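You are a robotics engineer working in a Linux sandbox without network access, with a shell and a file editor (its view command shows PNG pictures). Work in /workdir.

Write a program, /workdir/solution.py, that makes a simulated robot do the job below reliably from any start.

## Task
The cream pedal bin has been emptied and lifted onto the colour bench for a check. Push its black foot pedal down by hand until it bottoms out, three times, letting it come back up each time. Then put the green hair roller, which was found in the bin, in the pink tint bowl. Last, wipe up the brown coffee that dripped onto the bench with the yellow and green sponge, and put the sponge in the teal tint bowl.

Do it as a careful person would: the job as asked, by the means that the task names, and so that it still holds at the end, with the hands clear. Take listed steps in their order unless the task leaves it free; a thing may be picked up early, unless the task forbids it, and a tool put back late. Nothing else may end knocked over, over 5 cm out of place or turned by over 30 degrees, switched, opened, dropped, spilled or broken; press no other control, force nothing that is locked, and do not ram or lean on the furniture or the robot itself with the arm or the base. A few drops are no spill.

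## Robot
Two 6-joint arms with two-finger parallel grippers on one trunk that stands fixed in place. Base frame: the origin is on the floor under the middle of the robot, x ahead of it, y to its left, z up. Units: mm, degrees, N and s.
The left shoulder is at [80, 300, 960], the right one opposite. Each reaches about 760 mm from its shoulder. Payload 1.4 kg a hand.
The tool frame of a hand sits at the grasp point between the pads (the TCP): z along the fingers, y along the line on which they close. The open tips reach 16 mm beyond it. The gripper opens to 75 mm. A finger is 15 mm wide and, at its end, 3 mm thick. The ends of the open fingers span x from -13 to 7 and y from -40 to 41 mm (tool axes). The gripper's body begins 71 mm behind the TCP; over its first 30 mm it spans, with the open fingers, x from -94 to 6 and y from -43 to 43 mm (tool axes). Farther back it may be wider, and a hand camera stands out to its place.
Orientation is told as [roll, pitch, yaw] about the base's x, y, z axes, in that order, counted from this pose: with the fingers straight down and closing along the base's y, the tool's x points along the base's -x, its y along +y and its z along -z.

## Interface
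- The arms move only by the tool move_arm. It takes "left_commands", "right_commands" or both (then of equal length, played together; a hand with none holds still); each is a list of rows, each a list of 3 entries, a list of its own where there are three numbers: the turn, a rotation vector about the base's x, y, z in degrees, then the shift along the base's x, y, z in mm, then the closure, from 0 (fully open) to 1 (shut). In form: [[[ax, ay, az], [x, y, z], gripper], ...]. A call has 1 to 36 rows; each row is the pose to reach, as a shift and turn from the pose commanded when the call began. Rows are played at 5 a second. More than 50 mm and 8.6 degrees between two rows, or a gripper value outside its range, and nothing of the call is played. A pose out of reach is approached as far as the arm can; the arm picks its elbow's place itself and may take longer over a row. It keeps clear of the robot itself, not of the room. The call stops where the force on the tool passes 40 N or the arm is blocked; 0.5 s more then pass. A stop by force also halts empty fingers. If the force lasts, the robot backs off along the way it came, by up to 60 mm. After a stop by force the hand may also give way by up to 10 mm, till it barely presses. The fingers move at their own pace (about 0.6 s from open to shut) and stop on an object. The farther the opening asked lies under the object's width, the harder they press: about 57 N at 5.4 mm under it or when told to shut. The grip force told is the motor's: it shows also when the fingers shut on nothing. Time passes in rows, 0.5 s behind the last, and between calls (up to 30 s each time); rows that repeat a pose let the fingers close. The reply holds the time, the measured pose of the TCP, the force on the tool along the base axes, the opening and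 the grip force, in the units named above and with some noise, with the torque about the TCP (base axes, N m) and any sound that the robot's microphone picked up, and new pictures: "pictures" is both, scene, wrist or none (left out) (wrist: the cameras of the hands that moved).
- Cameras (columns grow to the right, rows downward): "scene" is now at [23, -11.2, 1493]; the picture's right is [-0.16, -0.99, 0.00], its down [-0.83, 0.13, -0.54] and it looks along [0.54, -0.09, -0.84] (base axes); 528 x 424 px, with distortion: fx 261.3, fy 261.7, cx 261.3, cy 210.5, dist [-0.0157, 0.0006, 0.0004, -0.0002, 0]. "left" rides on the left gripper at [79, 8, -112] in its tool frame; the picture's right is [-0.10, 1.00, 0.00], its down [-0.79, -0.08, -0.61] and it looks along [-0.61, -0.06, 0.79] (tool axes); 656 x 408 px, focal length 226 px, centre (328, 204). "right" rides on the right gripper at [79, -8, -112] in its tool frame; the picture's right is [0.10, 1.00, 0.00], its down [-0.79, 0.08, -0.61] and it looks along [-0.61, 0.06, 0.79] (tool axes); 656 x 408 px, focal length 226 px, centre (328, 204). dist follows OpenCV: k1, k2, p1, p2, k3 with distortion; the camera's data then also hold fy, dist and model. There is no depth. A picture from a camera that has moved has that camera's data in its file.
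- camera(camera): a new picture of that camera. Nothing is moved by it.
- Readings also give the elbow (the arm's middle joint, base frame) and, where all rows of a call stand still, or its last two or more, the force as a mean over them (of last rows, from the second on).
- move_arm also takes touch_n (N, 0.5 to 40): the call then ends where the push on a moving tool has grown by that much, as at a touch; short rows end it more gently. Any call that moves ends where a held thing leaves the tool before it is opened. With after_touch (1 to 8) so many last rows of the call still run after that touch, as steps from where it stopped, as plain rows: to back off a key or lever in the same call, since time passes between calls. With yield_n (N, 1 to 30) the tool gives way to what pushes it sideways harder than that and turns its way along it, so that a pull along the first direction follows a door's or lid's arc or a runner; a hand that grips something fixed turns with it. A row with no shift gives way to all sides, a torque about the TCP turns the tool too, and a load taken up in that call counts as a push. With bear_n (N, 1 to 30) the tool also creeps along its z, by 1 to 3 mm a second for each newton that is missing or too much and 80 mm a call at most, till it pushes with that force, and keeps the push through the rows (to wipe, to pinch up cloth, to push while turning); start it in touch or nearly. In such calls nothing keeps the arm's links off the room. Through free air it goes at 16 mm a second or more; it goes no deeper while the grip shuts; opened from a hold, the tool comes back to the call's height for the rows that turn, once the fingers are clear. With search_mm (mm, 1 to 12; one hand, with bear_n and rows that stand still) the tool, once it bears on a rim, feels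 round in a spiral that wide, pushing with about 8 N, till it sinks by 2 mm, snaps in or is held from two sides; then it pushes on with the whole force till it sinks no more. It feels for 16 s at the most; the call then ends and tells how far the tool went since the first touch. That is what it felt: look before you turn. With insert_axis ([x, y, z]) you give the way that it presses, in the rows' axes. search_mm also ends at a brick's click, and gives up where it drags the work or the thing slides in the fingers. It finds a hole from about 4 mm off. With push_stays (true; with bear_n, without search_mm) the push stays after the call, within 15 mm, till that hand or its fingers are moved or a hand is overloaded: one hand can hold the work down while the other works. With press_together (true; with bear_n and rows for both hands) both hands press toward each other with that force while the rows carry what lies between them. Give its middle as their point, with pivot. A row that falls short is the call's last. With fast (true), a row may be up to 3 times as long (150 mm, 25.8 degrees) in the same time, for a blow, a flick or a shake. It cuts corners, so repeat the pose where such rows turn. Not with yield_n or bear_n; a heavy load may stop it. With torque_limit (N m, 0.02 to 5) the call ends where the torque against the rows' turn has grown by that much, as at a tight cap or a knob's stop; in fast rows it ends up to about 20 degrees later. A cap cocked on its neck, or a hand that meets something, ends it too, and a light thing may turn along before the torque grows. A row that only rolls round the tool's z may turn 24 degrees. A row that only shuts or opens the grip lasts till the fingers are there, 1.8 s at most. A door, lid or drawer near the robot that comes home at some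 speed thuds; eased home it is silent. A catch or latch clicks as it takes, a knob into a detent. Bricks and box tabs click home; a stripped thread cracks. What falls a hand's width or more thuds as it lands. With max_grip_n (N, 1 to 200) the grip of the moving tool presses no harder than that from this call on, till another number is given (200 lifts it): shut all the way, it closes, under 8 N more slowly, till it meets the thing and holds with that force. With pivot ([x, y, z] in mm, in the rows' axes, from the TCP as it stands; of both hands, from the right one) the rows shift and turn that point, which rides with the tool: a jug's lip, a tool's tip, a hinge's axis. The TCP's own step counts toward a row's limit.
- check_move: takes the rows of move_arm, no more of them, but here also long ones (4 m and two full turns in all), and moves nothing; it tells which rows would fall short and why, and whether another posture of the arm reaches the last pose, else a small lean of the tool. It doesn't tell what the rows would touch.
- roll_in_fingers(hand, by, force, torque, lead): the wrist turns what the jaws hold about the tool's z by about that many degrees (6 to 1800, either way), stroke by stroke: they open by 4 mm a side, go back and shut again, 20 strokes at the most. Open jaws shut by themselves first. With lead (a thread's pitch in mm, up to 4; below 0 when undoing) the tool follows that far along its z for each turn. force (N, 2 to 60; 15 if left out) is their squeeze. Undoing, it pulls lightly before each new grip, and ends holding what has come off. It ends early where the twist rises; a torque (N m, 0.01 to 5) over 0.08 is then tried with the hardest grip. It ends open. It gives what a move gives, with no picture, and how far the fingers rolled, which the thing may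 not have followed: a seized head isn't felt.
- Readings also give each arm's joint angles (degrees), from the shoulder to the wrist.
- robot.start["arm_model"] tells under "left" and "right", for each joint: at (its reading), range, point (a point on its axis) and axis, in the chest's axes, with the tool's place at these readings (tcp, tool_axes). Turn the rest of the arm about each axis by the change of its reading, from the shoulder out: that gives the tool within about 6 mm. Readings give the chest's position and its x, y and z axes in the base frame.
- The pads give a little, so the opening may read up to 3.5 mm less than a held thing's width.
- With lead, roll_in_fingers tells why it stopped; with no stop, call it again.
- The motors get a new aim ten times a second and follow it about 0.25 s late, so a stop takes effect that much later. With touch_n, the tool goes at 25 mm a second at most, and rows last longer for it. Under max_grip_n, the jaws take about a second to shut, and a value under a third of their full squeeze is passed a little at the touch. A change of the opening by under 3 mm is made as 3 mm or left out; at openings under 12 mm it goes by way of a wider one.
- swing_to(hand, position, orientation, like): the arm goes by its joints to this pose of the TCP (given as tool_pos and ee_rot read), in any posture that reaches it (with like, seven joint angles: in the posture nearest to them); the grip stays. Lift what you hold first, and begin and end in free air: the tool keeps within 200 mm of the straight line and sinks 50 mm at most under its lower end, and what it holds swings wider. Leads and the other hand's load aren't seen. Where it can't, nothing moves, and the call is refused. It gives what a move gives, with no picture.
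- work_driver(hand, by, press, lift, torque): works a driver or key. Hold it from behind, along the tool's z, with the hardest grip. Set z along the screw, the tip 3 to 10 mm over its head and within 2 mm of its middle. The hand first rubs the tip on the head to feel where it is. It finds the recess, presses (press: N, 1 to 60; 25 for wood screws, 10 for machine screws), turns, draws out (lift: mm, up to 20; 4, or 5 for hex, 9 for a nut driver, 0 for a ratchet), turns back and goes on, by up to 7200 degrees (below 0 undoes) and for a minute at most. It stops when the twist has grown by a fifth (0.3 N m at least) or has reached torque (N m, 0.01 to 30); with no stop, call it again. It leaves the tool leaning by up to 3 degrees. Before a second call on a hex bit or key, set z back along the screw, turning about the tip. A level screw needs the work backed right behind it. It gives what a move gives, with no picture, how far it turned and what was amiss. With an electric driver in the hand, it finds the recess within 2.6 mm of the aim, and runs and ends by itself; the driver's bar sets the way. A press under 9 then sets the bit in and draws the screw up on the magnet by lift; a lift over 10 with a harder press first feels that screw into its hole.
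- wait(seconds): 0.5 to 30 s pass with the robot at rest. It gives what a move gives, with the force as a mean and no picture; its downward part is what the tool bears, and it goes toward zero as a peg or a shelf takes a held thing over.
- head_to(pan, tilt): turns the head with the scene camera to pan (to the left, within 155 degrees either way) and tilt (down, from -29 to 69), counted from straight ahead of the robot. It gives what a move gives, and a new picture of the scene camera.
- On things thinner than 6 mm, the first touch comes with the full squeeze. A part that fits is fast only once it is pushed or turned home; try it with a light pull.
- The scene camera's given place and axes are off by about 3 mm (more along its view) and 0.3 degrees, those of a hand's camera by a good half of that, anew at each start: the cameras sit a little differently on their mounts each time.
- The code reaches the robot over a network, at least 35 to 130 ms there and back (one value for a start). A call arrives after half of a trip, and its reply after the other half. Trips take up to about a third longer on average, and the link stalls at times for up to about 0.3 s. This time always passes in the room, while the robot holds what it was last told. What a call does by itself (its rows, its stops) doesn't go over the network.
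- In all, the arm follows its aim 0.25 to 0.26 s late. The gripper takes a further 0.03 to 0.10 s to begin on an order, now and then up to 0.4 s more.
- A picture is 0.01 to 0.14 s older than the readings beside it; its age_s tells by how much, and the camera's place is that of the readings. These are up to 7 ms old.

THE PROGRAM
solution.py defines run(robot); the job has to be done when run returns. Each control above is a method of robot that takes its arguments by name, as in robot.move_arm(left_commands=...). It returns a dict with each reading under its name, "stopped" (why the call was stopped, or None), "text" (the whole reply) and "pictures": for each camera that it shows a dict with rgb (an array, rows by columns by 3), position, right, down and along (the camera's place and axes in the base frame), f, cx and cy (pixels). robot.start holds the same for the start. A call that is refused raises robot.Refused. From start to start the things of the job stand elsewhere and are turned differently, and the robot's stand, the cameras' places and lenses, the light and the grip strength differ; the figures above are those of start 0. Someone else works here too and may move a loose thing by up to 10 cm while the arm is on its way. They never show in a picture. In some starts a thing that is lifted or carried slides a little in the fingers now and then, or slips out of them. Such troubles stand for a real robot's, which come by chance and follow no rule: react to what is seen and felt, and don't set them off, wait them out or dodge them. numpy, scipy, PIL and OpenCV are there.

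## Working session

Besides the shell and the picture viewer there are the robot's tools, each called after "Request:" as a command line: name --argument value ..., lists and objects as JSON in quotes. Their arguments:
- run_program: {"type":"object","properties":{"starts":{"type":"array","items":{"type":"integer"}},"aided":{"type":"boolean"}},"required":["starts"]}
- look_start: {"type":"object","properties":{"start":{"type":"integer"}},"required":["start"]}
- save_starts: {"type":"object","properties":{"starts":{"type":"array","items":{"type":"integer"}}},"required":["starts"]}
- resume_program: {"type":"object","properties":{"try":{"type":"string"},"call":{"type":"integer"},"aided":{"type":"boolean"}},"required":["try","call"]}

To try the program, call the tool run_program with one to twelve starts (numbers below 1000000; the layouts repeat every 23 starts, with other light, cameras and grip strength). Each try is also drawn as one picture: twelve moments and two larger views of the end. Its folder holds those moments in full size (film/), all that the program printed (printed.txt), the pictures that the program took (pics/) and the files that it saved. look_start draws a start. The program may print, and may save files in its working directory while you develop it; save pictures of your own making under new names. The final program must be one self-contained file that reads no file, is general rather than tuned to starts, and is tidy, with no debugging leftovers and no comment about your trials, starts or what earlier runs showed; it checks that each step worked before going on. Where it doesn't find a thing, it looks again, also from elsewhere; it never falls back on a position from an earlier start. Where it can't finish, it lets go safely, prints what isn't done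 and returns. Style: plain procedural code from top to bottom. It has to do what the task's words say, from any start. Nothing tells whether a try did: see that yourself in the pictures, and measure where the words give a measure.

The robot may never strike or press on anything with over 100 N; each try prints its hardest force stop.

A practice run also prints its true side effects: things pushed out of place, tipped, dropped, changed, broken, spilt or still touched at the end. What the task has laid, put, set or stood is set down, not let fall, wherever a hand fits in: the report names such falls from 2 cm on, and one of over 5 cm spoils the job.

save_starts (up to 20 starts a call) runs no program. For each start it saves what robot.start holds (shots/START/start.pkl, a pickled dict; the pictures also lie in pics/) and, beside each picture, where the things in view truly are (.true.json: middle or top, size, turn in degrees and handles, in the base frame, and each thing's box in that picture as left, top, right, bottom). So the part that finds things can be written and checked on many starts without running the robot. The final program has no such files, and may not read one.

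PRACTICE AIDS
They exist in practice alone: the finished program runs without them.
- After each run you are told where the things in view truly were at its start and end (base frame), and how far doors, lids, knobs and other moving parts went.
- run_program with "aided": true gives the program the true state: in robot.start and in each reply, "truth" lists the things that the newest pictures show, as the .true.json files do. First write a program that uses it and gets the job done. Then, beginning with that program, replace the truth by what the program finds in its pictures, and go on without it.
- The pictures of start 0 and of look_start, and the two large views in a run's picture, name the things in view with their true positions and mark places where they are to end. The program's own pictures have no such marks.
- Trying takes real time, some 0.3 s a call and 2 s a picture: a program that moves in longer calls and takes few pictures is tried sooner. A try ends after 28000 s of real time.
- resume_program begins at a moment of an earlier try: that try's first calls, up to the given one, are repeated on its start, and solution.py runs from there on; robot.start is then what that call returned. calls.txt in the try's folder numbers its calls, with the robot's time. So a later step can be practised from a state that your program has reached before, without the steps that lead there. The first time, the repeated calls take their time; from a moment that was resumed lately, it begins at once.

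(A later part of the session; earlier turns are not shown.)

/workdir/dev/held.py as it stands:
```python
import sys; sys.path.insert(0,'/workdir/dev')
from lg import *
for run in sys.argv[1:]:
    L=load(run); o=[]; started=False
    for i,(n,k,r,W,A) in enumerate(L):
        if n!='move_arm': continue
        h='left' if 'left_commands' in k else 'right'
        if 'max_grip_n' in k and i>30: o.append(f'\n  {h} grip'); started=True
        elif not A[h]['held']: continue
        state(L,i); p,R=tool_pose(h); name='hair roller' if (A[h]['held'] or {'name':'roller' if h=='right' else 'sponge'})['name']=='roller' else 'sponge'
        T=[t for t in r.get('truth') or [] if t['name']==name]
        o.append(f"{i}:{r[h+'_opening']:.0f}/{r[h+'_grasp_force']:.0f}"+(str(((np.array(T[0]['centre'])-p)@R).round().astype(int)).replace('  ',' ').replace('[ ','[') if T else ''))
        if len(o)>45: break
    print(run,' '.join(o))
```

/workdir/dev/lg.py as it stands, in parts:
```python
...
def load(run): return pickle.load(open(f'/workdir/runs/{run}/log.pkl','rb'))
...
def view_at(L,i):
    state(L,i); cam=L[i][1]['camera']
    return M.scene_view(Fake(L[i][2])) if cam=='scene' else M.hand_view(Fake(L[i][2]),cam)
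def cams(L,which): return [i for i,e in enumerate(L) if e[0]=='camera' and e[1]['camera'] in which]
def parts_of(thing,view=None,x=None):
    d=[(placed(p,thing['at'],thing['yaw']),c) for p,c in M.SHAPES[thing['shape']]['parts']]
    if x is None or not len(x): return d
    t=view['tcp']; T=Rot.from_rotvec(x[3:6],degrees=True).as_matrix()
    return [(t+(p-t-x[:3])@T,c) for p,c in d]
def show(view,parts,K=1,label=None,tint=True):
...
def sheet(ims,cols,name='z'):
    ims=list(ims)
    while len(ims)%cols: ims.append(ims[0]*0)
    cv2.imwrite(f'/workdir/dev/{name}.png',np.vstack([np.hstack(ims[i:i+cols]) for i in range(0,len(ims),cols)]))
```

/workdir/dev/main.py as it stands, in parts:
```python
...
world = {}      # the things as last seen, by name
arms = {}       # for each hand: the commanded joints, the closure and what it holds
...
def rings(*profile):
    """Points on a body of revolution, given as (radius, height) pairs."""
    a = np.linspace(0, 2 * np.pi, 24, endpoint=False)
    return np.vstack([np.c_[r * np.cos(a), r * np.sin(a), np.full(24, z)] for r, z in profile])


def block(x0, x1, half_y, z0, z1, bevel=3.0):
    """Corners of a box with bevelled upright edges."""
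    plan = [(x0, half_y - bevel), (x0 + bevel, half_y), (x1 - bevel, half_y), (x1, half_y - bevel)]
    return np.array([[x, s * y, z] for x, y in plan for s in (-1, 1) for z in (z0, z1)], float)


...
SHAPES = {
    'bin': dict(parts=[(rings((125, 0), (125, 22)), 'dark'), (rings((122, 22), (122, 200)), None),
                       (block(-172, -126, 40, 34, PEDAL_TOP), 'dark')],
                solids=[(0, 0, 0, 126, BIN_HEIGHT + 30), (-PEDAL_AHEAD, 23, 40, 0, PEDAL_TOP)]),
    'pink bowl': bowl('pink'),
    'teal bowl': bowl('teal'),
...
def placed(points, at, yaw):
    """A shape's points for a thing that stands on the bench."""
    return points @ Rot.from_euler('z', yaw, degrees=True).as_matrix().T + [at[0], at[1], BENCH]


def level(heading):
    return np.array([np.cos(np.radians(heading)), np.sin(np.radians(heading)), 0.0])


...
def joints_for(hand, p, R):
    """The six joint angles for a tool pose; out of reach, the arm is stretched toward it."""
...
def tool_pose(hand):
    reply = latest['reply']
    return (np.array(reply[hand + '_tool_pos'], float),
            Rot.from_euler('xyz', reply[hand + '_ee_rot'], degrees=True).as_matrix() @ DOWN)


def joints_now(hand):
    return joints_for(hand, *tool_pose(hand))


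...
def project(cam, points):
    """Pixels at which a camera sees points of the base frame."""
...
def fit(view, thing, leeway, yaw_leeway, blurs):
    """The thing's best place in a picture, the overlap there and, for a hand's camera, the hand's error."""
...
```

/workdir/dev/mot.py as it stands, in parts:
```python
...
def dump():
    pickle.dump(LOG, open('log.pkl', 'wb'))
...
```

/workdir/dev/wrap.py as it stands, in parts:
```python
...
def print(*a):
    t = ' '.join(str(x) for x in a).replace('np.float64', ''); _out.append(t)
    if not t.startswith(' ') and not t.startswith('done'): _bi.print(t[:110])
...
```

```bash
cd /workdir && cp dev/main.py dev/main_v1.py && cat > dev/errs.py <<'EOF'
import sys; sys.path.insert(0,'/workdir/dev')
from lg import *
import pickle,glob,os
from multiprocessing import Pool
def one(run):
    L=load(run); out=[]
    M.print=lambda *a:None
    for i in cams(L,('left','right')):
        h=L[i][1]['camera']; v=view_at(L,i); p,R=tool_pose(h)
        if not M.world: continue
        tip=p+40*R[:,2]
        def pos(n): return M.world[n]['at'] if n!='bin' else M.world[n]['at']-150*level(M.world[n]['yaw'])[:2]
        held=M.arms[h]['held']
        names=[n for n in M.world if (n.endswith('bowl') if held else not n.endswith('bowl'))]
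        n=min(names,key=lambda n:np.linalg.norm(pos(n)-tip[:2]))
        if n=='bin' and p[2]<925: continue
        th,ov,e=fit(v,M.world[n],1.5,2.0,[12,5,1.5])
        out.append((run,i,h,n,ov,joints_now(h),p,R,e,th['at']-M.world[n]['at'],th['yaw']-M.world[n]['yaw']))
    return out
if __name__=='__main__':
    runs=[os.path.basename(r) for r in sorted(glob.glob('runs/00[89]*'))]
    with Pool(os.cpu_count()) as P: res=P.map(one,runs)
    pickle.dump(res,open('dev/errs.pkl','wb'))
EOF
nproc; export OMP_NUM_THREADS=1; time python dev/errs.py && python - <<'EOF'
import sys; sys.path.insert(0,'/workdir/dev')
from lg import *
res=pickle.load(open('dev/errs.pkl','rb'))
for r in res:
    print(r[0][0])
    last=None
    for run,i,h,n,ov,q,p,R,e,d,dy in r:
        if (h,n)==last and not n.endswith('bowl'): continue
        last=(h,n)
        qt=joints_for(h,p+e[:3]-np.r_[d,0],Rot.from_rotvec(e[3:],degrees=True).as_matrix()@R)
        print(f'  {i:3} {h[0]} {n[:6]:6} {ov:.2f} q',q.round().astype(int),'e',e,'dq',qt-q)
EOF
```

```text
2
008_start0
    8 r bin    0.86 q [37 35 68 42 -4 54] e [  6.3   1.  -13.8  -2.    3.   -3.4] dq [ 0.   6.3 -8.8  6.3 -1.7 -3. ]
   48 r roller 0.90 q [22 31 75 41 10 14] e [ 2.6  2.5 -8.7 -0.3  1.8 -1.3] dq [ 0.2  2.5 -2.5  1.5 -0.5 -1.5]
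   56 r pink b 0.97 q [ -2   1 106  41  -5  -3] e [ 0.4  2.7 -3.8  0.9 -0.2 -0.1] dq [ 0.1  0.   0.8 -0.9  0.7 -0.6]
   58 r pink b 0.99 q [ -4   8 100  37  -1   1] e [ 0.3  5.3 -2.4  0.9  1.6 -2.6] dq [ 1.   1.5 -1.9  2.1 -1.3 -3.4]
   69 l sponge 0.95 q [-36  40  60  64  37  73] e [-0.5 -3.2 -3.2  3.  -2.4  1.6] dq [-1.8  1.5 -0.7  1.   4.6  3. ]
   98 l teal b 0.92 q [-7 43 63 15 -1 -1] e [-3.  -0.5 -4.4  2.1  0.   1. ] dq [-0.9 -0.5  1.7 -0.9  2.7 -0.8]
  100 l teal b 0.97 q [-7 56 45 16 -2  0] e [-2.6 -2.  -2.   0.4  0.9  0.1] dq [-0.4 -0.1 -0.1  1.1  0.6 -0. ]
008_start17
    8 r bin    0.90 q [35 35 70 40 -4 78] e [ -0.3  10.7 -10.3  -3.    0.1   1.6] dq [ 1.5  2.8 -2.6  1.5 -1.9  1.4]
   48 r roller 0.92 q [ 26  37  68  45 -35 -45] e [ 0.4 -0.3 -1.9 -1.4  1.2  1.1] dq [-0.   1.1 -1.5  1.3 -0.1  1.6]
   86 r pink b 0.94 q [ 2 17 93 27 -1 -2] e [-5.5  4.2 -0.9 -0.6 -1.7  1.6] dq [ 0.4 -2.4  4.2 -3.5  0.4  1.4]
   88 r pink b 0.98 q [ 2 28 79 29 -1 -2] e [-2.9  4.1  1.3 -0.9  0.8 -0.2] dq [ 0.9 -0.1 -0.6  1.5 -1.3 -0.2]
   99 l sponge 0.95 q [-36  46  50  71  39  85] e [ 0.9  4.2 -0.   4.9 -1.6  1.1] dq [-1.1  2.5 -3.2  3.3  5.2  1.5]
008_start19
    8 l bin    0.84 q [-30   7 112  22  10  98] e [13.7  3.5  4.1 -2.6  5.8 -0.6] dq [ 3.6  4.4 -8.1  7.6 -6.5 -0.3]
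   48 r roller 0.92 q [37 21 92 28  0  0] e [  5.3   0.7 -10.7  -3.5   2.7  -1.2] dq [ 0.2  4.7 -6.1  5.6 -1.7 -0.4]
   57 r pink b 0.97 q [ 10   4 106  34   2   2] e [-4.4  3.8 -5.9 -0.9  1.7  0.7] dq [ 1.   0.8 -0.3  1.3 -0.6  0.1]
   59 r pink b 0.98 q [ 10  10 101  28   0   0] e [-5.5  3.5 -6.1 -1.7  2.1  0.6] dq [ 1.2  0.8 -0.7  2.2 -1.4  0.4]
   70 l sponge 0.95 q [-15  -9 125  26  12  15] e [-1.7  0.7 -0.7  0.5 -2.9 -0.8] dq [-0.5 -2.5  3.6 -4.1  0.7 -1. ]
   86 l teal b 0.91 q [-2 37 64 35  0  0] e [-1.9  8.4  6.   0.3  0.5 -3. ] dq [ 1.5  0.1 -1.7  2.3 -2.8 -3.5]
   88 l teal b 0.97 q [-3 48 50 35  5  5] e [-6.6  7.6  2.4 -0.6 -5.1 -4.3] dq [  1.8  -7.7  16.  -13.5  -4.8  -3.7]
008_start2
    8 l bin    0.87 q [-41  30  77  45   4 -77] e [-8.2 -5.6 -9.8 -1.3 -2.5  2.7] dq [-2.1 -1.9  6.3 -6.8  3.1  3.8]
   47 r roller 0.94 q [ 6 18 91 41  0  0] e [ 2.3  2.  -1.  -0.8  2.5  0. ] dq [ 0.5  2.9 -4.4  4.1 -0.7 -0.1]
   56 r pink b 0.92 q [-14  16  89  49   0   1] e [-3.3  5.7  3.5 -0.2  0.  -0.1] dq [ 0.8 -1.1  0.6  0.5 -0.6 -0.8]
   58 r pink b 0.96 q [-15  24  81  46   1   1] e [ 0.   5.8  3.  -0.5  3.9  1.3] dq [ 1.2  3.3 -6.5  6.9 -1.2  0.8]
   70 l sponge 0.95 q [ -9  17  96  37 -27 -38] e [-7.5  0.2  4.3 -3.9 -1.5  2.3] dq [ 1.  -4.   6.  -5.7 -2.4  3.5]
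   87 l teal b 0.94 q [-7 40 63 26 -2 -4] e [-9.4  5.8 11.1 -5.5 -4.   3.9] dq [ 1.1 -6.8 11.8 -9.8 -0.7  5.7]
   89 l teal b 0.98 q [-8 61 32 37 -1 -7] e [ 0.6 -4.2  4.1 -4.9 -0.7  2.1] dq [ 0.3 -2.1  4.1 -3.5 -1.6  4.8]
009_start10
    8 r bin    0.83 q [32 28 81 31 -4 54] e [ 11.2  13.4 -10.5  -5.4   2.8  -0.6] dq [  1.7   9.2 -14.   10.1  -3.7  -0.1]
   64 r roller 0.91 q [12 28 80 38 22 29] e [ 5.6  7.8 -5.1 -3.8  3.6  0.7] dq [  1.8   6.2 -10.4   8.9  -3.    0.7]
   81 r pink b 0.95 q [-18  20  87  36  -2  -2] e [ 1.6  4.  -3.1 -1.2  1.3 -1.3] dq [ 1.4  0.9 -0.9  0.9 -2.8 -1.2]
   83 r pink b 0.95 q [-20  27  79  33   4   2] e [ 0.4  2.9 -3.  -1.8  1.  -1. ] dq [ 1.3  0.1  0.2 -0.  -3.1 -0.4]
   94 r sponge 0.96 q [35 38 67 34  6 22] e [ 3.1  1.5 -7.5 -0.7 -0.2  0.7] dq [ 0.1  1.3 -0.6 -0.4 -0.2  0.9]
  113 l sponge 0.95 q [-48  40  64  32  14  14] e [  5.6  15.  -20.9   5.    0.6   0.4] dq [ 0.7  2.  -0.2  1.8  2.  -2.3]
  138 l teal b 0.94 q [ -9  42  79 -13  -4   1] e [ -1.6  13.4 -23.1   2.1   5.6  -1.4] dq [ 1.6  2.3 -3.8  7.6 -2.3 -2.3]
  140 l teal b 0.92 q [-12  53  57  -6   3   2] e [-39.7  14.6 -28.3   3.    3.8  -1.9] dq [ 0.8 -8.7 18.6 -5.7 -1.9 -2.9]
  152 l sponge 0.95 q [-17  34  74  29  -1  -1] e [  0.2   8.5 -17.9   2.7   2.2  -0.4] dq [ 0.4  2.4 -1.2  1.7  0.9 -1.9]
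009_start14
    8 r bin    0.90 q [ 46  38  66  39 -16  39] e [ 17.6   4.6 -14.1  -1.8   0.9   2.8] dq [-1.3  5.2 -6.   1.7  2.   3.8]
   61 r roller 0.92 q [28 23 92 22 13 13] e [ 9.9  6.2 -9.5 -3.7 -1.   0.4] dq [ 1.3  3.6 -3.9  1.6 -3.4  1.8]
   69 r pink b 0.92 q [  4  12 100  23   4  -1] e [ 2.   5.6 -1.5 -3.2  0.6  1.4] dq [ 1.7  1.2 -1.7  1.5 -2.5  1.9]
   71 r pink b 0.98 q [ 3 20 91 22  3 -2] e [ 3.5  5.  -3.6 -3.5  1.7  4.4] dq [ 1.   2.6 -4.   3.6  0.   4.9]
   82 l sponge 0.95 q [-31  14 100  35  25  35] e [ 5.5  3.3 -4.2 -1.8 -1.   1.4] dq [ 1.1 -0.2  1.6 -2.8 -0.7  0.9]
  104 l teal b 0.92 q [-3 37 67 29  2 -1] e [ 0.5 12.7 -4.1 -4.2 -3.5 -1.3] dq [ 3.  -3.   8.  -8.6 -5.9  0.3]
  106 l teal b 0.96 q [-5 57 32 46  6  0] e [ 3.1 10.4  0.5 -3.8 -1.8 -3. ] dq [ 2.7 -3.6  7.7 -6.2 -6.7 -1.3]
009_start17
    8 r bin    0.90 q [34 36 68 41 -4 78] e [ -0.8  10.9 -11.5  -3.   -0.3   1.6] dq [ 1.6  2.4 -1.4  0.3 -2.2  1.5]
   65 r roller 0.92 q [ 26  37  68  46 -35 -45] e [ 0.9 -0.9 -1.2 -0.9  1.9  0.8] dq [-0.3  1.7 -3.2  2.9  0.6  1.1]
   73 r pink b 0.94 q [ 2 17 92 28 -1 -1] e [-5.3  4.  -0.3 -0.7 -1.6  1.4] dq [ 0.5 -2.3  3.9 -3.1  0.1  1.1]
   75 r pink b 0.98 q [ 2 28 79 30 -1 -2] e [-3.9  3.6  0.9 -0.9  0.4  1. ] dq [ 0.6 -0.6  0.4  0.6 -0.4  0.9]
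   86 l sponge 0.95 q [-36  45  52  69  39  84] e [ 0.9  3.9  0.5  4.9 -1.6  1.2] dq [-1.2  2.7 -3.7  3.8  5.3  1.7]
  114 l teal b 0.91 q [-8 48 56 16 -2  0] e [ 0.  -1.4 -7.2  2.7  1.5  2.1] dq [-1.2  1.8 -2.9  3.1  4.1 -0.3]
  116 l teal b 0.97 q [-8 56 50  6 -5  1] e [ 1.  -5.4 -6.   0.8  1.6  1.3] dq [-1.   2.1 -4.   3.5  2.3  0.4]
009_start19
    8 l bin    0.85 q [-29   7 111  22  10  98] e [13.5  4.2  3.2 -2.5  5.6 -0.6] dq [ 3.5  4.2 -7.7  7.3 -6.4 -0.3]
   63 r roller 0.93 q [37 21 92 28  0 -1] e [  3.8   0.1 -11.2  -2.9   2.   -0.7] dq [ 0.2  3.6 -4.1  3.8 -1.4 -0. ]
   73 r pink b 0.96 q [  9   5 105  35   3   2] e [-4.8  5.2 -5.7 -0.8  1.7 -0.4] dq [ 1.3  0.7 -0.2  1.3 -1.4 -1.1]
   75 r pink b 0.98 q [  9  10 102  26   2   1] e [-5.4  4.8 -6.  -1.7  2.2  0.2] dq [ 1.4  0.9 -0.9  2.4 -1.8 -0. ]
   86 l sponge 0.95 q [-15  -9 125  26  12  15] e [-2.   1.1 -0.6  0.6 -3.  -0.7] dq [-0.5 -2.6  3.7 -4.1  0.9 -1.1]
  108 l teal b 0.90 q [-1 37 65 35  0  1] e [-1.1  8.8  6.   0.4  0.8 -3.2] dq [ 1.5  0.5 -2.7  3.  -2.9 -3.7]
  110 l teal b 0.96 q [-3 48 51 34  4  5] e [-5.8  7.5  2.3 -0.3 -5.2 -4. ] dq [  1.6  -7.5  15.6 -13.5  -4.4  -3.6]
009_start20
    8 l bin    0.87 q [-40  31  74  39   4 -53] e [  5.1 -10.   -8.7   3.2  -6.6  -3.3] dq [-2.2 -0.3  5.4 -8.5  4.7 -5. ]
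   60 r roller 0.94 q [25 22 86 41  0  0] e [13.3  7.9  2.2 -3.7 -1.1 -0.2] dq [ 1.7  4.1 -6.5  2.9 -4.2  0.2]
   70 r pink b 0.93 q [ 4 18 87 45  7  2] e [ 0.4 -1.5  9.  -2.4 -5.   2.1] dq [ 0.6 -4.1  4.8 -5.2 -1.5  2.8]
   72 r pink b 0.98 q [ 6 33 68 54  2 -3] e [ 3.4 -1.1  7.7 -3.4 -1.9  1.5] dq [ 1.  -0.7 -0.3 -0.6 -3.   2. ]
   83 l sponge 0.95 q [  -8   42   56   79  -41 -100] e [ 5.  -3.4 -3.4  0.8 -4.2 -2. ] dq [-0.8 -2.2  4.5 -5.2  1.3 -1.8]
  105 l teal b 0.96 q [-6 41 74 -4 -2  4] e [-0.4 -2.8  6.1  5.6 -1.3  0.5] dq [-1.7 -0.6 -0.   0.   4.1 -4.6]
  107 l teal b 0.94 q [-5 56 49  8 -5  4] e [-3.6 -4.2  5.   4.9 -2.4  1.3] dq [-1.9 -2.8  5.3 -4.3  4.9 -3.5]
009_start5
    8 r bin    0.90 q [ 29   8 105  32  -5  52] e [15.  13.7 -2.4 -1.2 -1.4  2.2] dq [ 1.   3.6 -3.1 -1.3 -0.7  1.9]
   64 r roller 0.92 q [ 10   4 110  33  11  16] e [16.5 11.3  2.3 -3.5  0.8 -1.3] dq [ 3.1  5.  -6.8  3.1 -5.1 -1.9]
   74 r pink b 0.96 q [-26  12  96  37   0  -3] e [ 4.2  1.8  5.9 -1.8 -3.4  0.5] dq [ 0.5 -2.5  3.3 -4.6 -0.2  0. ]
   76 r pink b 0.98 q [-26  26  79  44   0   0] e [ 1.   0.6  5.8 -1.4 -3.6  0.7] dq [-0.1 -3.5  5.1 -5.5  0.8  0.5]
   87 l sponge 0.95 q [-32  34  72  45 -28 -39] e [ 9.9  2.5 -7.6  0.4  1.7  1. ] dq [ 1.   3.3 -4.   2.2 -0.5  0.3]
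  111 l teal b 0.93 q [-20  42  76  -8   0  -2] e [ 19.5   7.4 -14.1  -5.2   3.7   4.6] dq [ 1.4  5.5 -7.9  4.2  0.9  6.9]
  113 l teal b 0.95 q [-20  50  62  -3  -3  -8] e [16.3  7.8 -6.8 -1.4  2.7 -2.7] dq [  2.4   5.5 -10.2   6.7  -5.6   0.3]
real	0m8.222s
user	0m13.635s
sys	0m0.749s
```

```bash
cd /workdir && export OMP_NUM_THREADS=1; python dev/held.py 008_start0 008_start2 009_start17 009_start19 009_start20 009_start14 009_start5 | cut -c1-900; python - <<'EOF'
import json
T=json.load(open('/workdir/shots/0/pics/000_scene.true.json'))
for t in T['things']: print({k:v for k,v in t.items() if k!='box'})
EOF
```

```text
008_start0 
  right grip 53:40/11[6 -1 10] 54:40/10[8 -1 11] 55:40/10[3 1 10] 57:40/10[4 2 10] 59:40/11[4 3 11] 60:40/11[4 2 11] 61:62/0[3 2 12] 
  left grip 79:26/14[10 -1 5] 80:25/15[12 -1 8] 81:25/14[12 -2 7] 82:25/15[12 -2 7] 83:25/14[10 -1 4] 84:25/16[8 3 3] 85:25/16[8 -6 4] 86:25/14[13 0 8] 87:25/14[13 -3 7] 89:25/15[12 0 7] 90:25/14[12 0 7] 91:25/15[10 0 4] 92:25/15[7 3 3] 93:25/15[8 -6 4] 94:25/14[13 0 8] 95:25/15[12 -3 7] 97:25/14[13 -1 8] 99:25/14[14 -5 8] 101:25/14[15 -4 8] 102:25/14[14 -5 9] 103:25/15[14 -4 8] 104:25/14[15 -4 8] 105:25/14[13 -2 8] 106:75/0[20 -2 16]
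008_start2 
  right grip 53:39/13[0 -2 5] 54:39/14[1 -2 6] 55:39/11[2 3 6] 57:39/11[2 2 5] 59:39/11[3 2 6] 60:39/11[3 3 5] 61:39/11[3 2 4] 62:62/0[-2 3 7] 
  left grip 75:25/14[3 -6 4] 76:23/14[3 -5 8] 77:23/16[4 -1 5] 78:23/14[5 -1 5] 79:23/14[4 0 3] 80:23/16[1 3 2] 81:23/15[1 -6 3] 82:23/16[1 -5 3] 83:23/15[6 0 5] 84:22/14[2 2 5] 86:22/15[1 -1 3] 88:22/15[2 -10 14] 90:22/15[2 -2 4] 91:22/14[2 -2 4] 92:22/14[1 -1 2] 93:75/0[4 -4 9]
009_start17 
  right grip 70:40/8[-2 -1 8] 71:40/8[-1 -1 9] 72:40/8[-2 1 7] 74:40/8[-3 2 8] 76:40/7[-2 1 8] 77:40/8[-2 1 8] 78:62/0[3 2 13] 
  left grip 95:26/14[2 0 7] 96:25/14[5 0 11] 97:25/15[9 -5 15] 98:25/14[8 -6 13] 99:25/15[6 -5 11] 100:25/15[3 3 8] 101:25/15[5 -10 12] 102:25/15[4 -11 12] 103:25/15[9 -4 14] 104:25/14[9 -5 15] 105:25/15[9 -5 15] 106:25/15[6 -5 11] 107:25/15[4 3 8] 108:25/16[4 -10 12] 109:25/16[5 -10 12] 110:25/15[9 -5 15] 111:25/14[11 -6 13] 113:25/14[13 -2 15] 115:25/14[14 -7 16] 117:25/14[14 -7 15] 118:25/14[12 -6 15] 119:75/0[16 -4 17]
009_start19 
  right grip 70:35/9[8 -7 12] 71:35/10[9 -6 13] 72:35/10[7 -1 13] 74:35/9[7 -2 13] 76:35/10[8 -1 13] 77:35/9[7 -2 13] 78:62/0[4 -1 15] 
  left grip 91:30/11[5 -1 6] 92:28/11[8 -2 9] 93:28/11[7 1 9] 94:28/11[6 0 9] 95:28/12[4 0 7] 96:28/12[3 3 6] 97:28/12[3 -4 6] 98:28/12[8 1 10] 99:28/11[7 0 9] 100:28/11[6 0 9] 101:28/12[4 1 7] 102:28/12[3 3 6] 103:28/12[3 -4 6] 104:28/11[7 0 10] 105:28/11[7 1 10] 107:28/11[8 1 9] 109:28/11[9 1 9] 111:28/12[9 0 9] 112:28/12[9 0 10] 113:75/0[8 -1 7]
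009_start20 
  right grip 67:38/10[-7 5 1] 68:38/10[-7 3 1] 69:38/10[-4 1 -1] 71:38/10[-4 1 0] 73:38/10[-4 2 0] 74:38/10[-5 2 -1] 75:62/0[-4 1 0] 
  left grip 88:25/11[10 5 13] 89:12/5[20 16 27] 90:6/16[17 12 21] 91:6/16[15 13 16] 92:6/16[9 14 14] 93:6/16[6 21 9] 94:6/16[8 11 11] 95:6/16[18 14 21] 96:6/16[18 14 20] 97:6/16[14 15 15] 98:6/15[9 15 12] 99:6/15[5 22 9] 100:6/15[8 11 11] 101:6/16[18 12 21] 102:6/16[19 13 19] 104:6/15[16 11 19] 106:6/16[17 8 20] 108:6/15[12 11 19] 109:6/16[15 9 20] 110:6/15[12 10 18] 111:75/0[11 17 16]
009_start14 
  right grip 66:38/9[6 -4 13] 67:38/10[6 -4 14] 68:38/9[5 0 13] 70:38/9[5 1 12] 72:38/9[5 -2 13] 73:38/9[4 -2 12] 74:62/0[4 -2 13] 
  left grip 87:28/13[-6 0 17] 88:26/15[-4 -1 19] 89:26/14[-6 -1 19] 90:26/15[-6 -1 18] 91:26/15[-9 0 16] 92:26/16[-10  5 15] 93:26/16[-11 -4 14] 94:26/14[-5 0 18] 95:26/14[-6 0 19] 96:26/15[-7 1 18] 97:26/15[-9 0 16] 98:26/16[-10  5 16] 99:26/16[-11 -4 15] 100:26/14[-6 -1 19] 101:26/14[-7 -2 19] 103:26/14[-4 3 19] 105:26/14[-4 2 20] 107:26/14[-5 2 20] 108:26/15[-4 2 20] 109:75/0[3 4 10]
009_start5 
  right grip 71:39/16[-4 2 0] 72:39/16[-4 2 1] 73:39/16[-4 -3 0] 75:39/15[-3 -3 0] 77:39/16[-3 -6 0] 78:39/15[-4 -5 0] 79:62/0[-3 -2 1] 
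  left grip 92:28/14[10 1 8] 93:33/10[11 1 11] 94:27/14[7 -1 15] 95:27/14[6 0 14] 96:27/15[4 1 12] 97:27/15[3 8 10] 98:27/16[2 -4 10] 99:27/16[2 -4 10] 100:27/14[7 2 14] 101:27/14[7 1 14] 102:27/14[7 0 14] 103:27/15[4 1 12] 104:27/15[3 8 11] 105:27/16[1 -3 10] 106:27/16[1 -3 10] 107:27/14[7 1 15] 108:27/14[6 -1 15] 110:27/14[11 3 15] 112:27/14[12 2 15] 114:27/14[12 3 16] 115:27/14[11 1 16] 116:75/0[21 2 18]
{'name': 'pedal', 'centre': [575.0, -5.0, 899.0], 'handles': [[572.0, -5.0, 904.0]], 'moves': 'turns', 'axis': [0.0, -1.0, 0.0], 'pivot': [820.0, -5.0, 896.0], 'now': -0.0, 'shut_open': [0.0, 6.0]}
{'name': 'hair roller', 'centre': [545.0, -81.0, 887.0], 'size': [40.0, 35.0, 55.0], 'yaw': 69.0, 'tilt': 0, 'foot_top_z': [860.0, 915.0]}
{'name': 'tint bowl', 'centre': [487.0, -342.0, 888.0], 'size': [168.0, 132.0, 56.0], 'yaw': -24.0, 'tilt': 0, 'foot_top_z': [860.0, 916.0], 'handles': [[549.0, -370.0, 912.0]]}
{'name': 'sponge', 'centre': [514.0, 82.0, 876.0], 'corners': [[530.0, 133.0, 863.0], [460.0, 77.0, 889.0], [498.0, 31.0, 863.0], [568.0, 87.0, 863.0]], 'top_z': 892.0}
{'name': 'tint bowl', 'centre': [722.0, 216.0, 888.0], 'size': [168.0, 132.0, 56.0], 'yaw': 179.0, 'tilt': 0, 'foot_top_z': [860.0, 916.0], 'handles': [[655.0, 217.0, 912.0]]}
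{'name': 'tint brush', 'centre': [528.0, 530.0, 863.0], 'size': [210.0, 44.0, 7.0], 'yaw': 0.0, 'tilt': 0, 'foot_top_z': [860.0, 867.0]}
{'name': 'tint brush', 'centre': [528.0, 600.0, 863.0], 'size': [210.0, 44.0, 7.0], 'yaw': 0.0, 'tilt': 0, 'foot_top_z': [860.0, 867.0]}
{'name': 'tint bowl', 'centre': [735.0, 382.0, 888.0], 'size': [168.0, 132.0, 56.0], 'yaw': -90.0, 'tilt': 0, 'foot_top_z': [860.0, 916.0], 'handles': [[735.0, 315.0, 912.0]]}
{'name': 'kitchen scale tare button', 'centre': [687.0, 505.0, 879.0], 'handles': [[687.0, 505.0, 881.0]], 'moves': 'slides', 'axis': [0.0, 0.0, -1.0], 'now': -0.0, 'shut_open': [0.0, 2.0]}
{'name': 'middle right top colour drawer', 'centre': [597.0, -418.0, 660.0], 'handles': [[396.0, -417.0, 689.0]], 'moves': 'slides', 'axis': [-1.0, 0.0, 0.0], 'now': 0.0, 'shut_open': [0.0, 352.0]}
{'name': 'middle left colour door', 'centre': [438.0, 177.0, 458.0], 'handles': [[396.0, -77.0, 710.0]], 'moves': 'turns', 'axis': [0.0, 0.0, -1.0], 'pivot': [430.0, 469.0, 95.0], 'now': 0.0, 'shut_open': [0.0, 100.0]}
```

View /workdir/runs/009_start20/film.png

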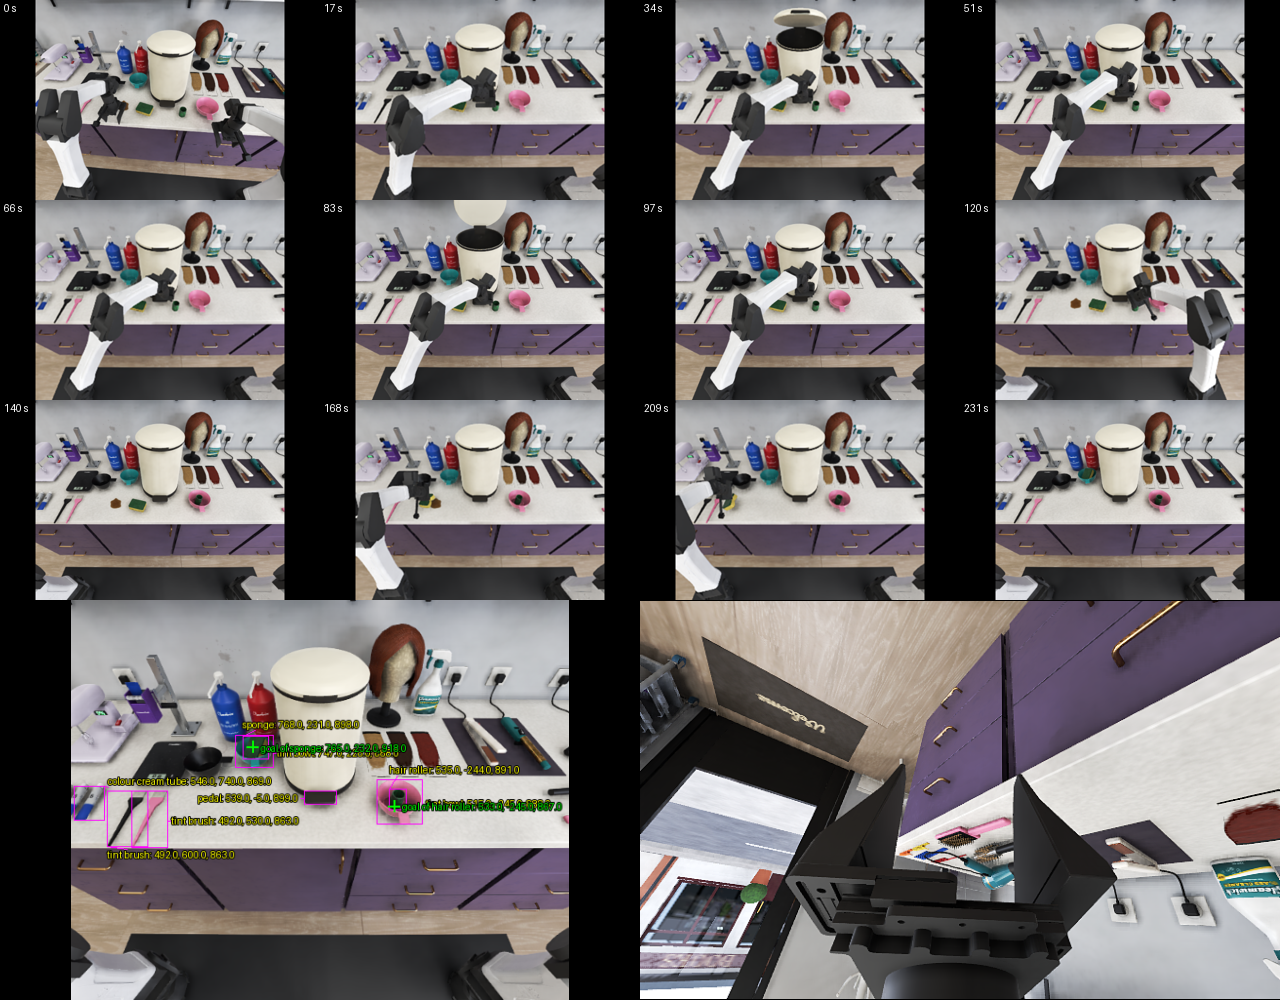

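```bash
cd /workdir && export OMP_NUM_THREADS=1; cat > /tmp/v1.py <<'EOF'
import sys; sys.path.insert(0,'/workdir/dev')
from lg import *
res=pickle.load(open('dev/errs.pkl','rb'))
ims=[]
def crop(v,th,e,K=2,S=110):
    parts=parts_of(th,v,e); im=show(v,parts,K,tint=False)
    u=project(v,np.vstack([p for p,c in parts if c])); c=((u.min(0)+u.max(0))/2).astype(int)
    x0=int(np.clip(c[0]-S,0,656-2*S)); y0=int(np.clip(c[1]-S,0,408-2*S))
    return im[y0*K:(y0+2*S)*K,x0*K:(x0+2*S)*K]
for r in res[3:9]:
    L=load(r[0][0]); seen=set()
    for run,i,h,n,ov,q,p,R,e,d,dy in r:
        if n in seen or n not in('roller','pink bowl'): continue
        seen.add(n); v=view_at(L,i); th=dict(M.world[n]); th['at']=th['at']+d; th['yaw']+=dy
        ims.append(cv2.resize(crop(v,th,e,4,55),(440,440)) if n=='roller' else crop(v,th,e))
sheet(ims,4)
EOF
python /tmp/v1.py
```

```text
(no output)
```

View /workdir/dev/z.png

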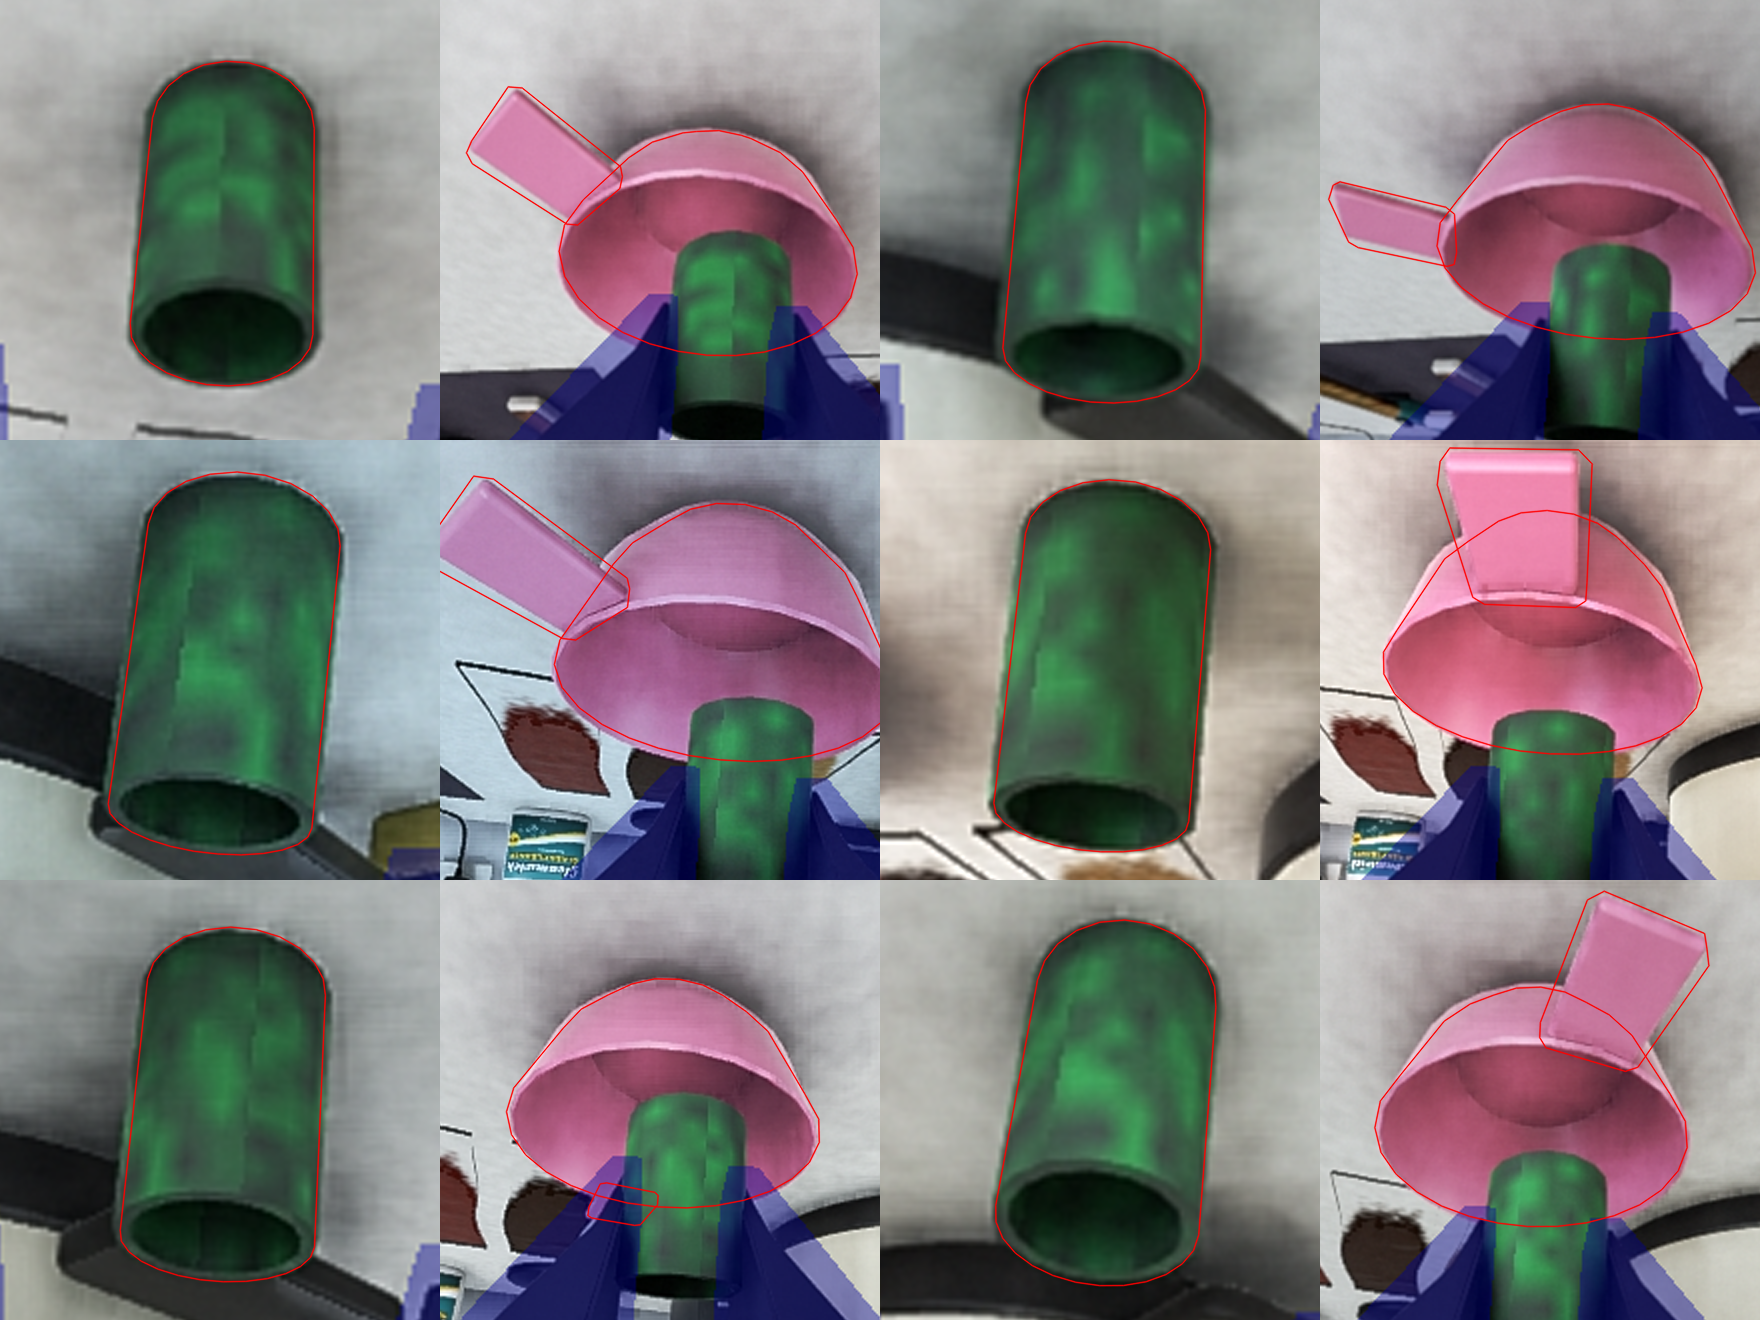

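```bash
cd /workdir && export OMP_NUM_THREADS=1; cat > dev/cal2.py <<'EOF'
import sys; sys.path.insert(0,'/workdir/dev')
from lg import *
from scipy.optimize import minimize
res=pickle.load(open('dev/errs.pkl','rb'))
what=sys.argv[1]; V=[]
for r in res:
    L=load(r[0][0]); k=0
    for run,i,h,n,ov,q,p,R,e,d,dy in r:
        if what in n and (what!='bin' or (k<2 and run[-2:] not in ('t5','19'))) and ov>.8 and (n!='teal bowl'):
            v=view_at(L,i); V.append((v,dict(M.world[n]),n)); k+=1
    del L
V=V[::1 if what=='bin' else 1][:16]
def setp(x):
    if what=='bowl':
        body=rings((x[0],0),(x[1],14),(x[2],32),(66,56))
        for c in('pink','teal'): M.SHAPES[c+' bowl']['parts']=[(body,c),(block(60,x[3],x[4],x[5],x[6],1),c)]
    else:
        M.SHAPES['bin']['parts']=[(rings((x[5],0),(x[5],x[6])),'dark'),(rings((x[7],x[6]),(x[7],200)),None),(block(x[0],-120,x[1],x[2],44,x[3]),'dark')]
x=np.array([38,48,58,102,15,49,55.] if what=='bowl' else [-172,40,34,5,0,125,22,122.])
def cost(x):
    setp(x); return -np.mean([fit(v,t,1.5,8.0,[8,1.5])[1] for v,t,n in V])
best=cost(x); print(len(V),best)
for step in (2,1,1,.5):
    for j in range(len(x)):
        if what=='bin' and j==4: continue
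        for s in (1,-1):
            moved=False
            while True:
                y=x.copy(); y[j]+=s*step; c=cost(y)
                if c<best-2e-4: best,x,moved=c,y,True
                else: break
            if moved: break
    print(step,x,best,flush=True)
EOF
(python dev/cal2.py bowl > /tmp/cb.txt 2>&1 &) ; timeout 560 python dev/cal2.py bin; cat /tmp/cb.txt
```

```text
11 -0.8448047637939453
2 [-158.   50.   32.    9.    0.  127.   26.  122.] -0.8936962268569253
1 [-166.   52.   33.    9.    0.  127.   27.  122.] -0.9137437777085737
1 [-169.   54.   32.    9.    0.  126.   29.  122.] -0.9228093082254584
0.5 [-169.5   54.    32.     9.     0.   126.    29.   122. ] -0.9231762019070712
16 -0.9643728286027908
2 [ 42.  52.  58. 100.  15.  51.  55.] -0.9739617295563221
1 [ 41.  51.  58. 101.  15.  52.  55.] -0.9774549566209316
1 [ 40.  51.  58. 101.  15.  52.  55.] -0.9780793264508247
0.5 [ 40.  51.  58. 101.  15.  52.  55.] -0.9780793264508247
```

```bash
cd /workdir && export OMP_NUM_THREADS=1; cat > /tmp/v2.py <<'EOF'
import sys,json; sys.path.insert(0,'/workdir/dev')
from lg import *
for s in (0,1,2,3,5,6):
    T=json.load(open(f'shots/{s}/pics/000_scene.true.json'))['things']; cam=pickle.load(open(f'shots/{s}/start.pkl','rb'))['pictures']['scene']
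    t=[t for t in T if t['name']=='pedal'][0]
    c=np.array([t['pivot'][0]-95,t['pivot'][1]])
    out=[]
    for hw in (40,50):
        u=project(cam,placed(block(-172,-126,hw,34,44),c,0)); out.append(np.r_[u.min(0),u.max(0)])
    print(t['centre'],t['pivot'],t.get('box'),out)
res=pickle.load(open('dev/errs.pkl','rb'))
M.SHAPES['bin']['parts']=[(rings((126,0),(126,29)),'dark'),(rings((122,29),(122,200)),None),(block(-169.5,-120,54,32,44,9),'dark')]
ims=[]
for r in res[0:9]:
    L=load(r[0][0]); 
    for run,i,h,n,ov,q,p,R,e,d,dy in r[1:2]:
        v=view_at(L,i); th,ov,e=fit(v,M.world['bin'],1.5,2,[12,5,1.5]); ims.append(show(v,parts_of(th,v,e),1,f'{run} {ov:.2f} {e.round().astype(int)}',tint=False))
sheet(ims,3)
EOF
python /tmp/v2.py
```

```text
[575.0, -5.0, 899.0] [820.0, -5.0, 896.0] [215, 159, 247, 175] [array([216.3, 158.3, 244.1, 174.6]), array([213. , 157.9, 247.4, 175. ])]
[561.0, -5.0, 899.0] [806.0, -5.0, 896.0] [233, 210, 264, 224] [array([235.7, 208.9, 261. , 223. ]), array([232.6, 208.7, 264.2, 223.2])]
[545.0, -5.0, 899.0] [790.0, -5.0, 896.0] [197, 205, 225, 222] [array([199.9, 204.3, 224.6, 220.6]), array([197. , 203.7, 227.4, 221.3])]
[561.0, -76.0, 899.0] [806.0, -76.0, 896.0] [223, 166, 249, 181] [array([224.3, 167.4, 248.4, 182.5]), array([221.6, 166.9, 251. , 183.1])]
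[494.0, -155.0, 899.0] [739.0, -155.0, 896.0] [225, 213, 258, 233] [array([227. , 215.1, 256.5, 235.4]), array([223.8, 214.2, 259.6, 236.5])]
[501.0, -55.0, 899.0] [746.0, -55.0, 896.0] [201, 174, 233, 193] [array([201.9, 172.1, 229.7, 191.2]), array([198.8, 171.2, 232.7, 192.1])]
```

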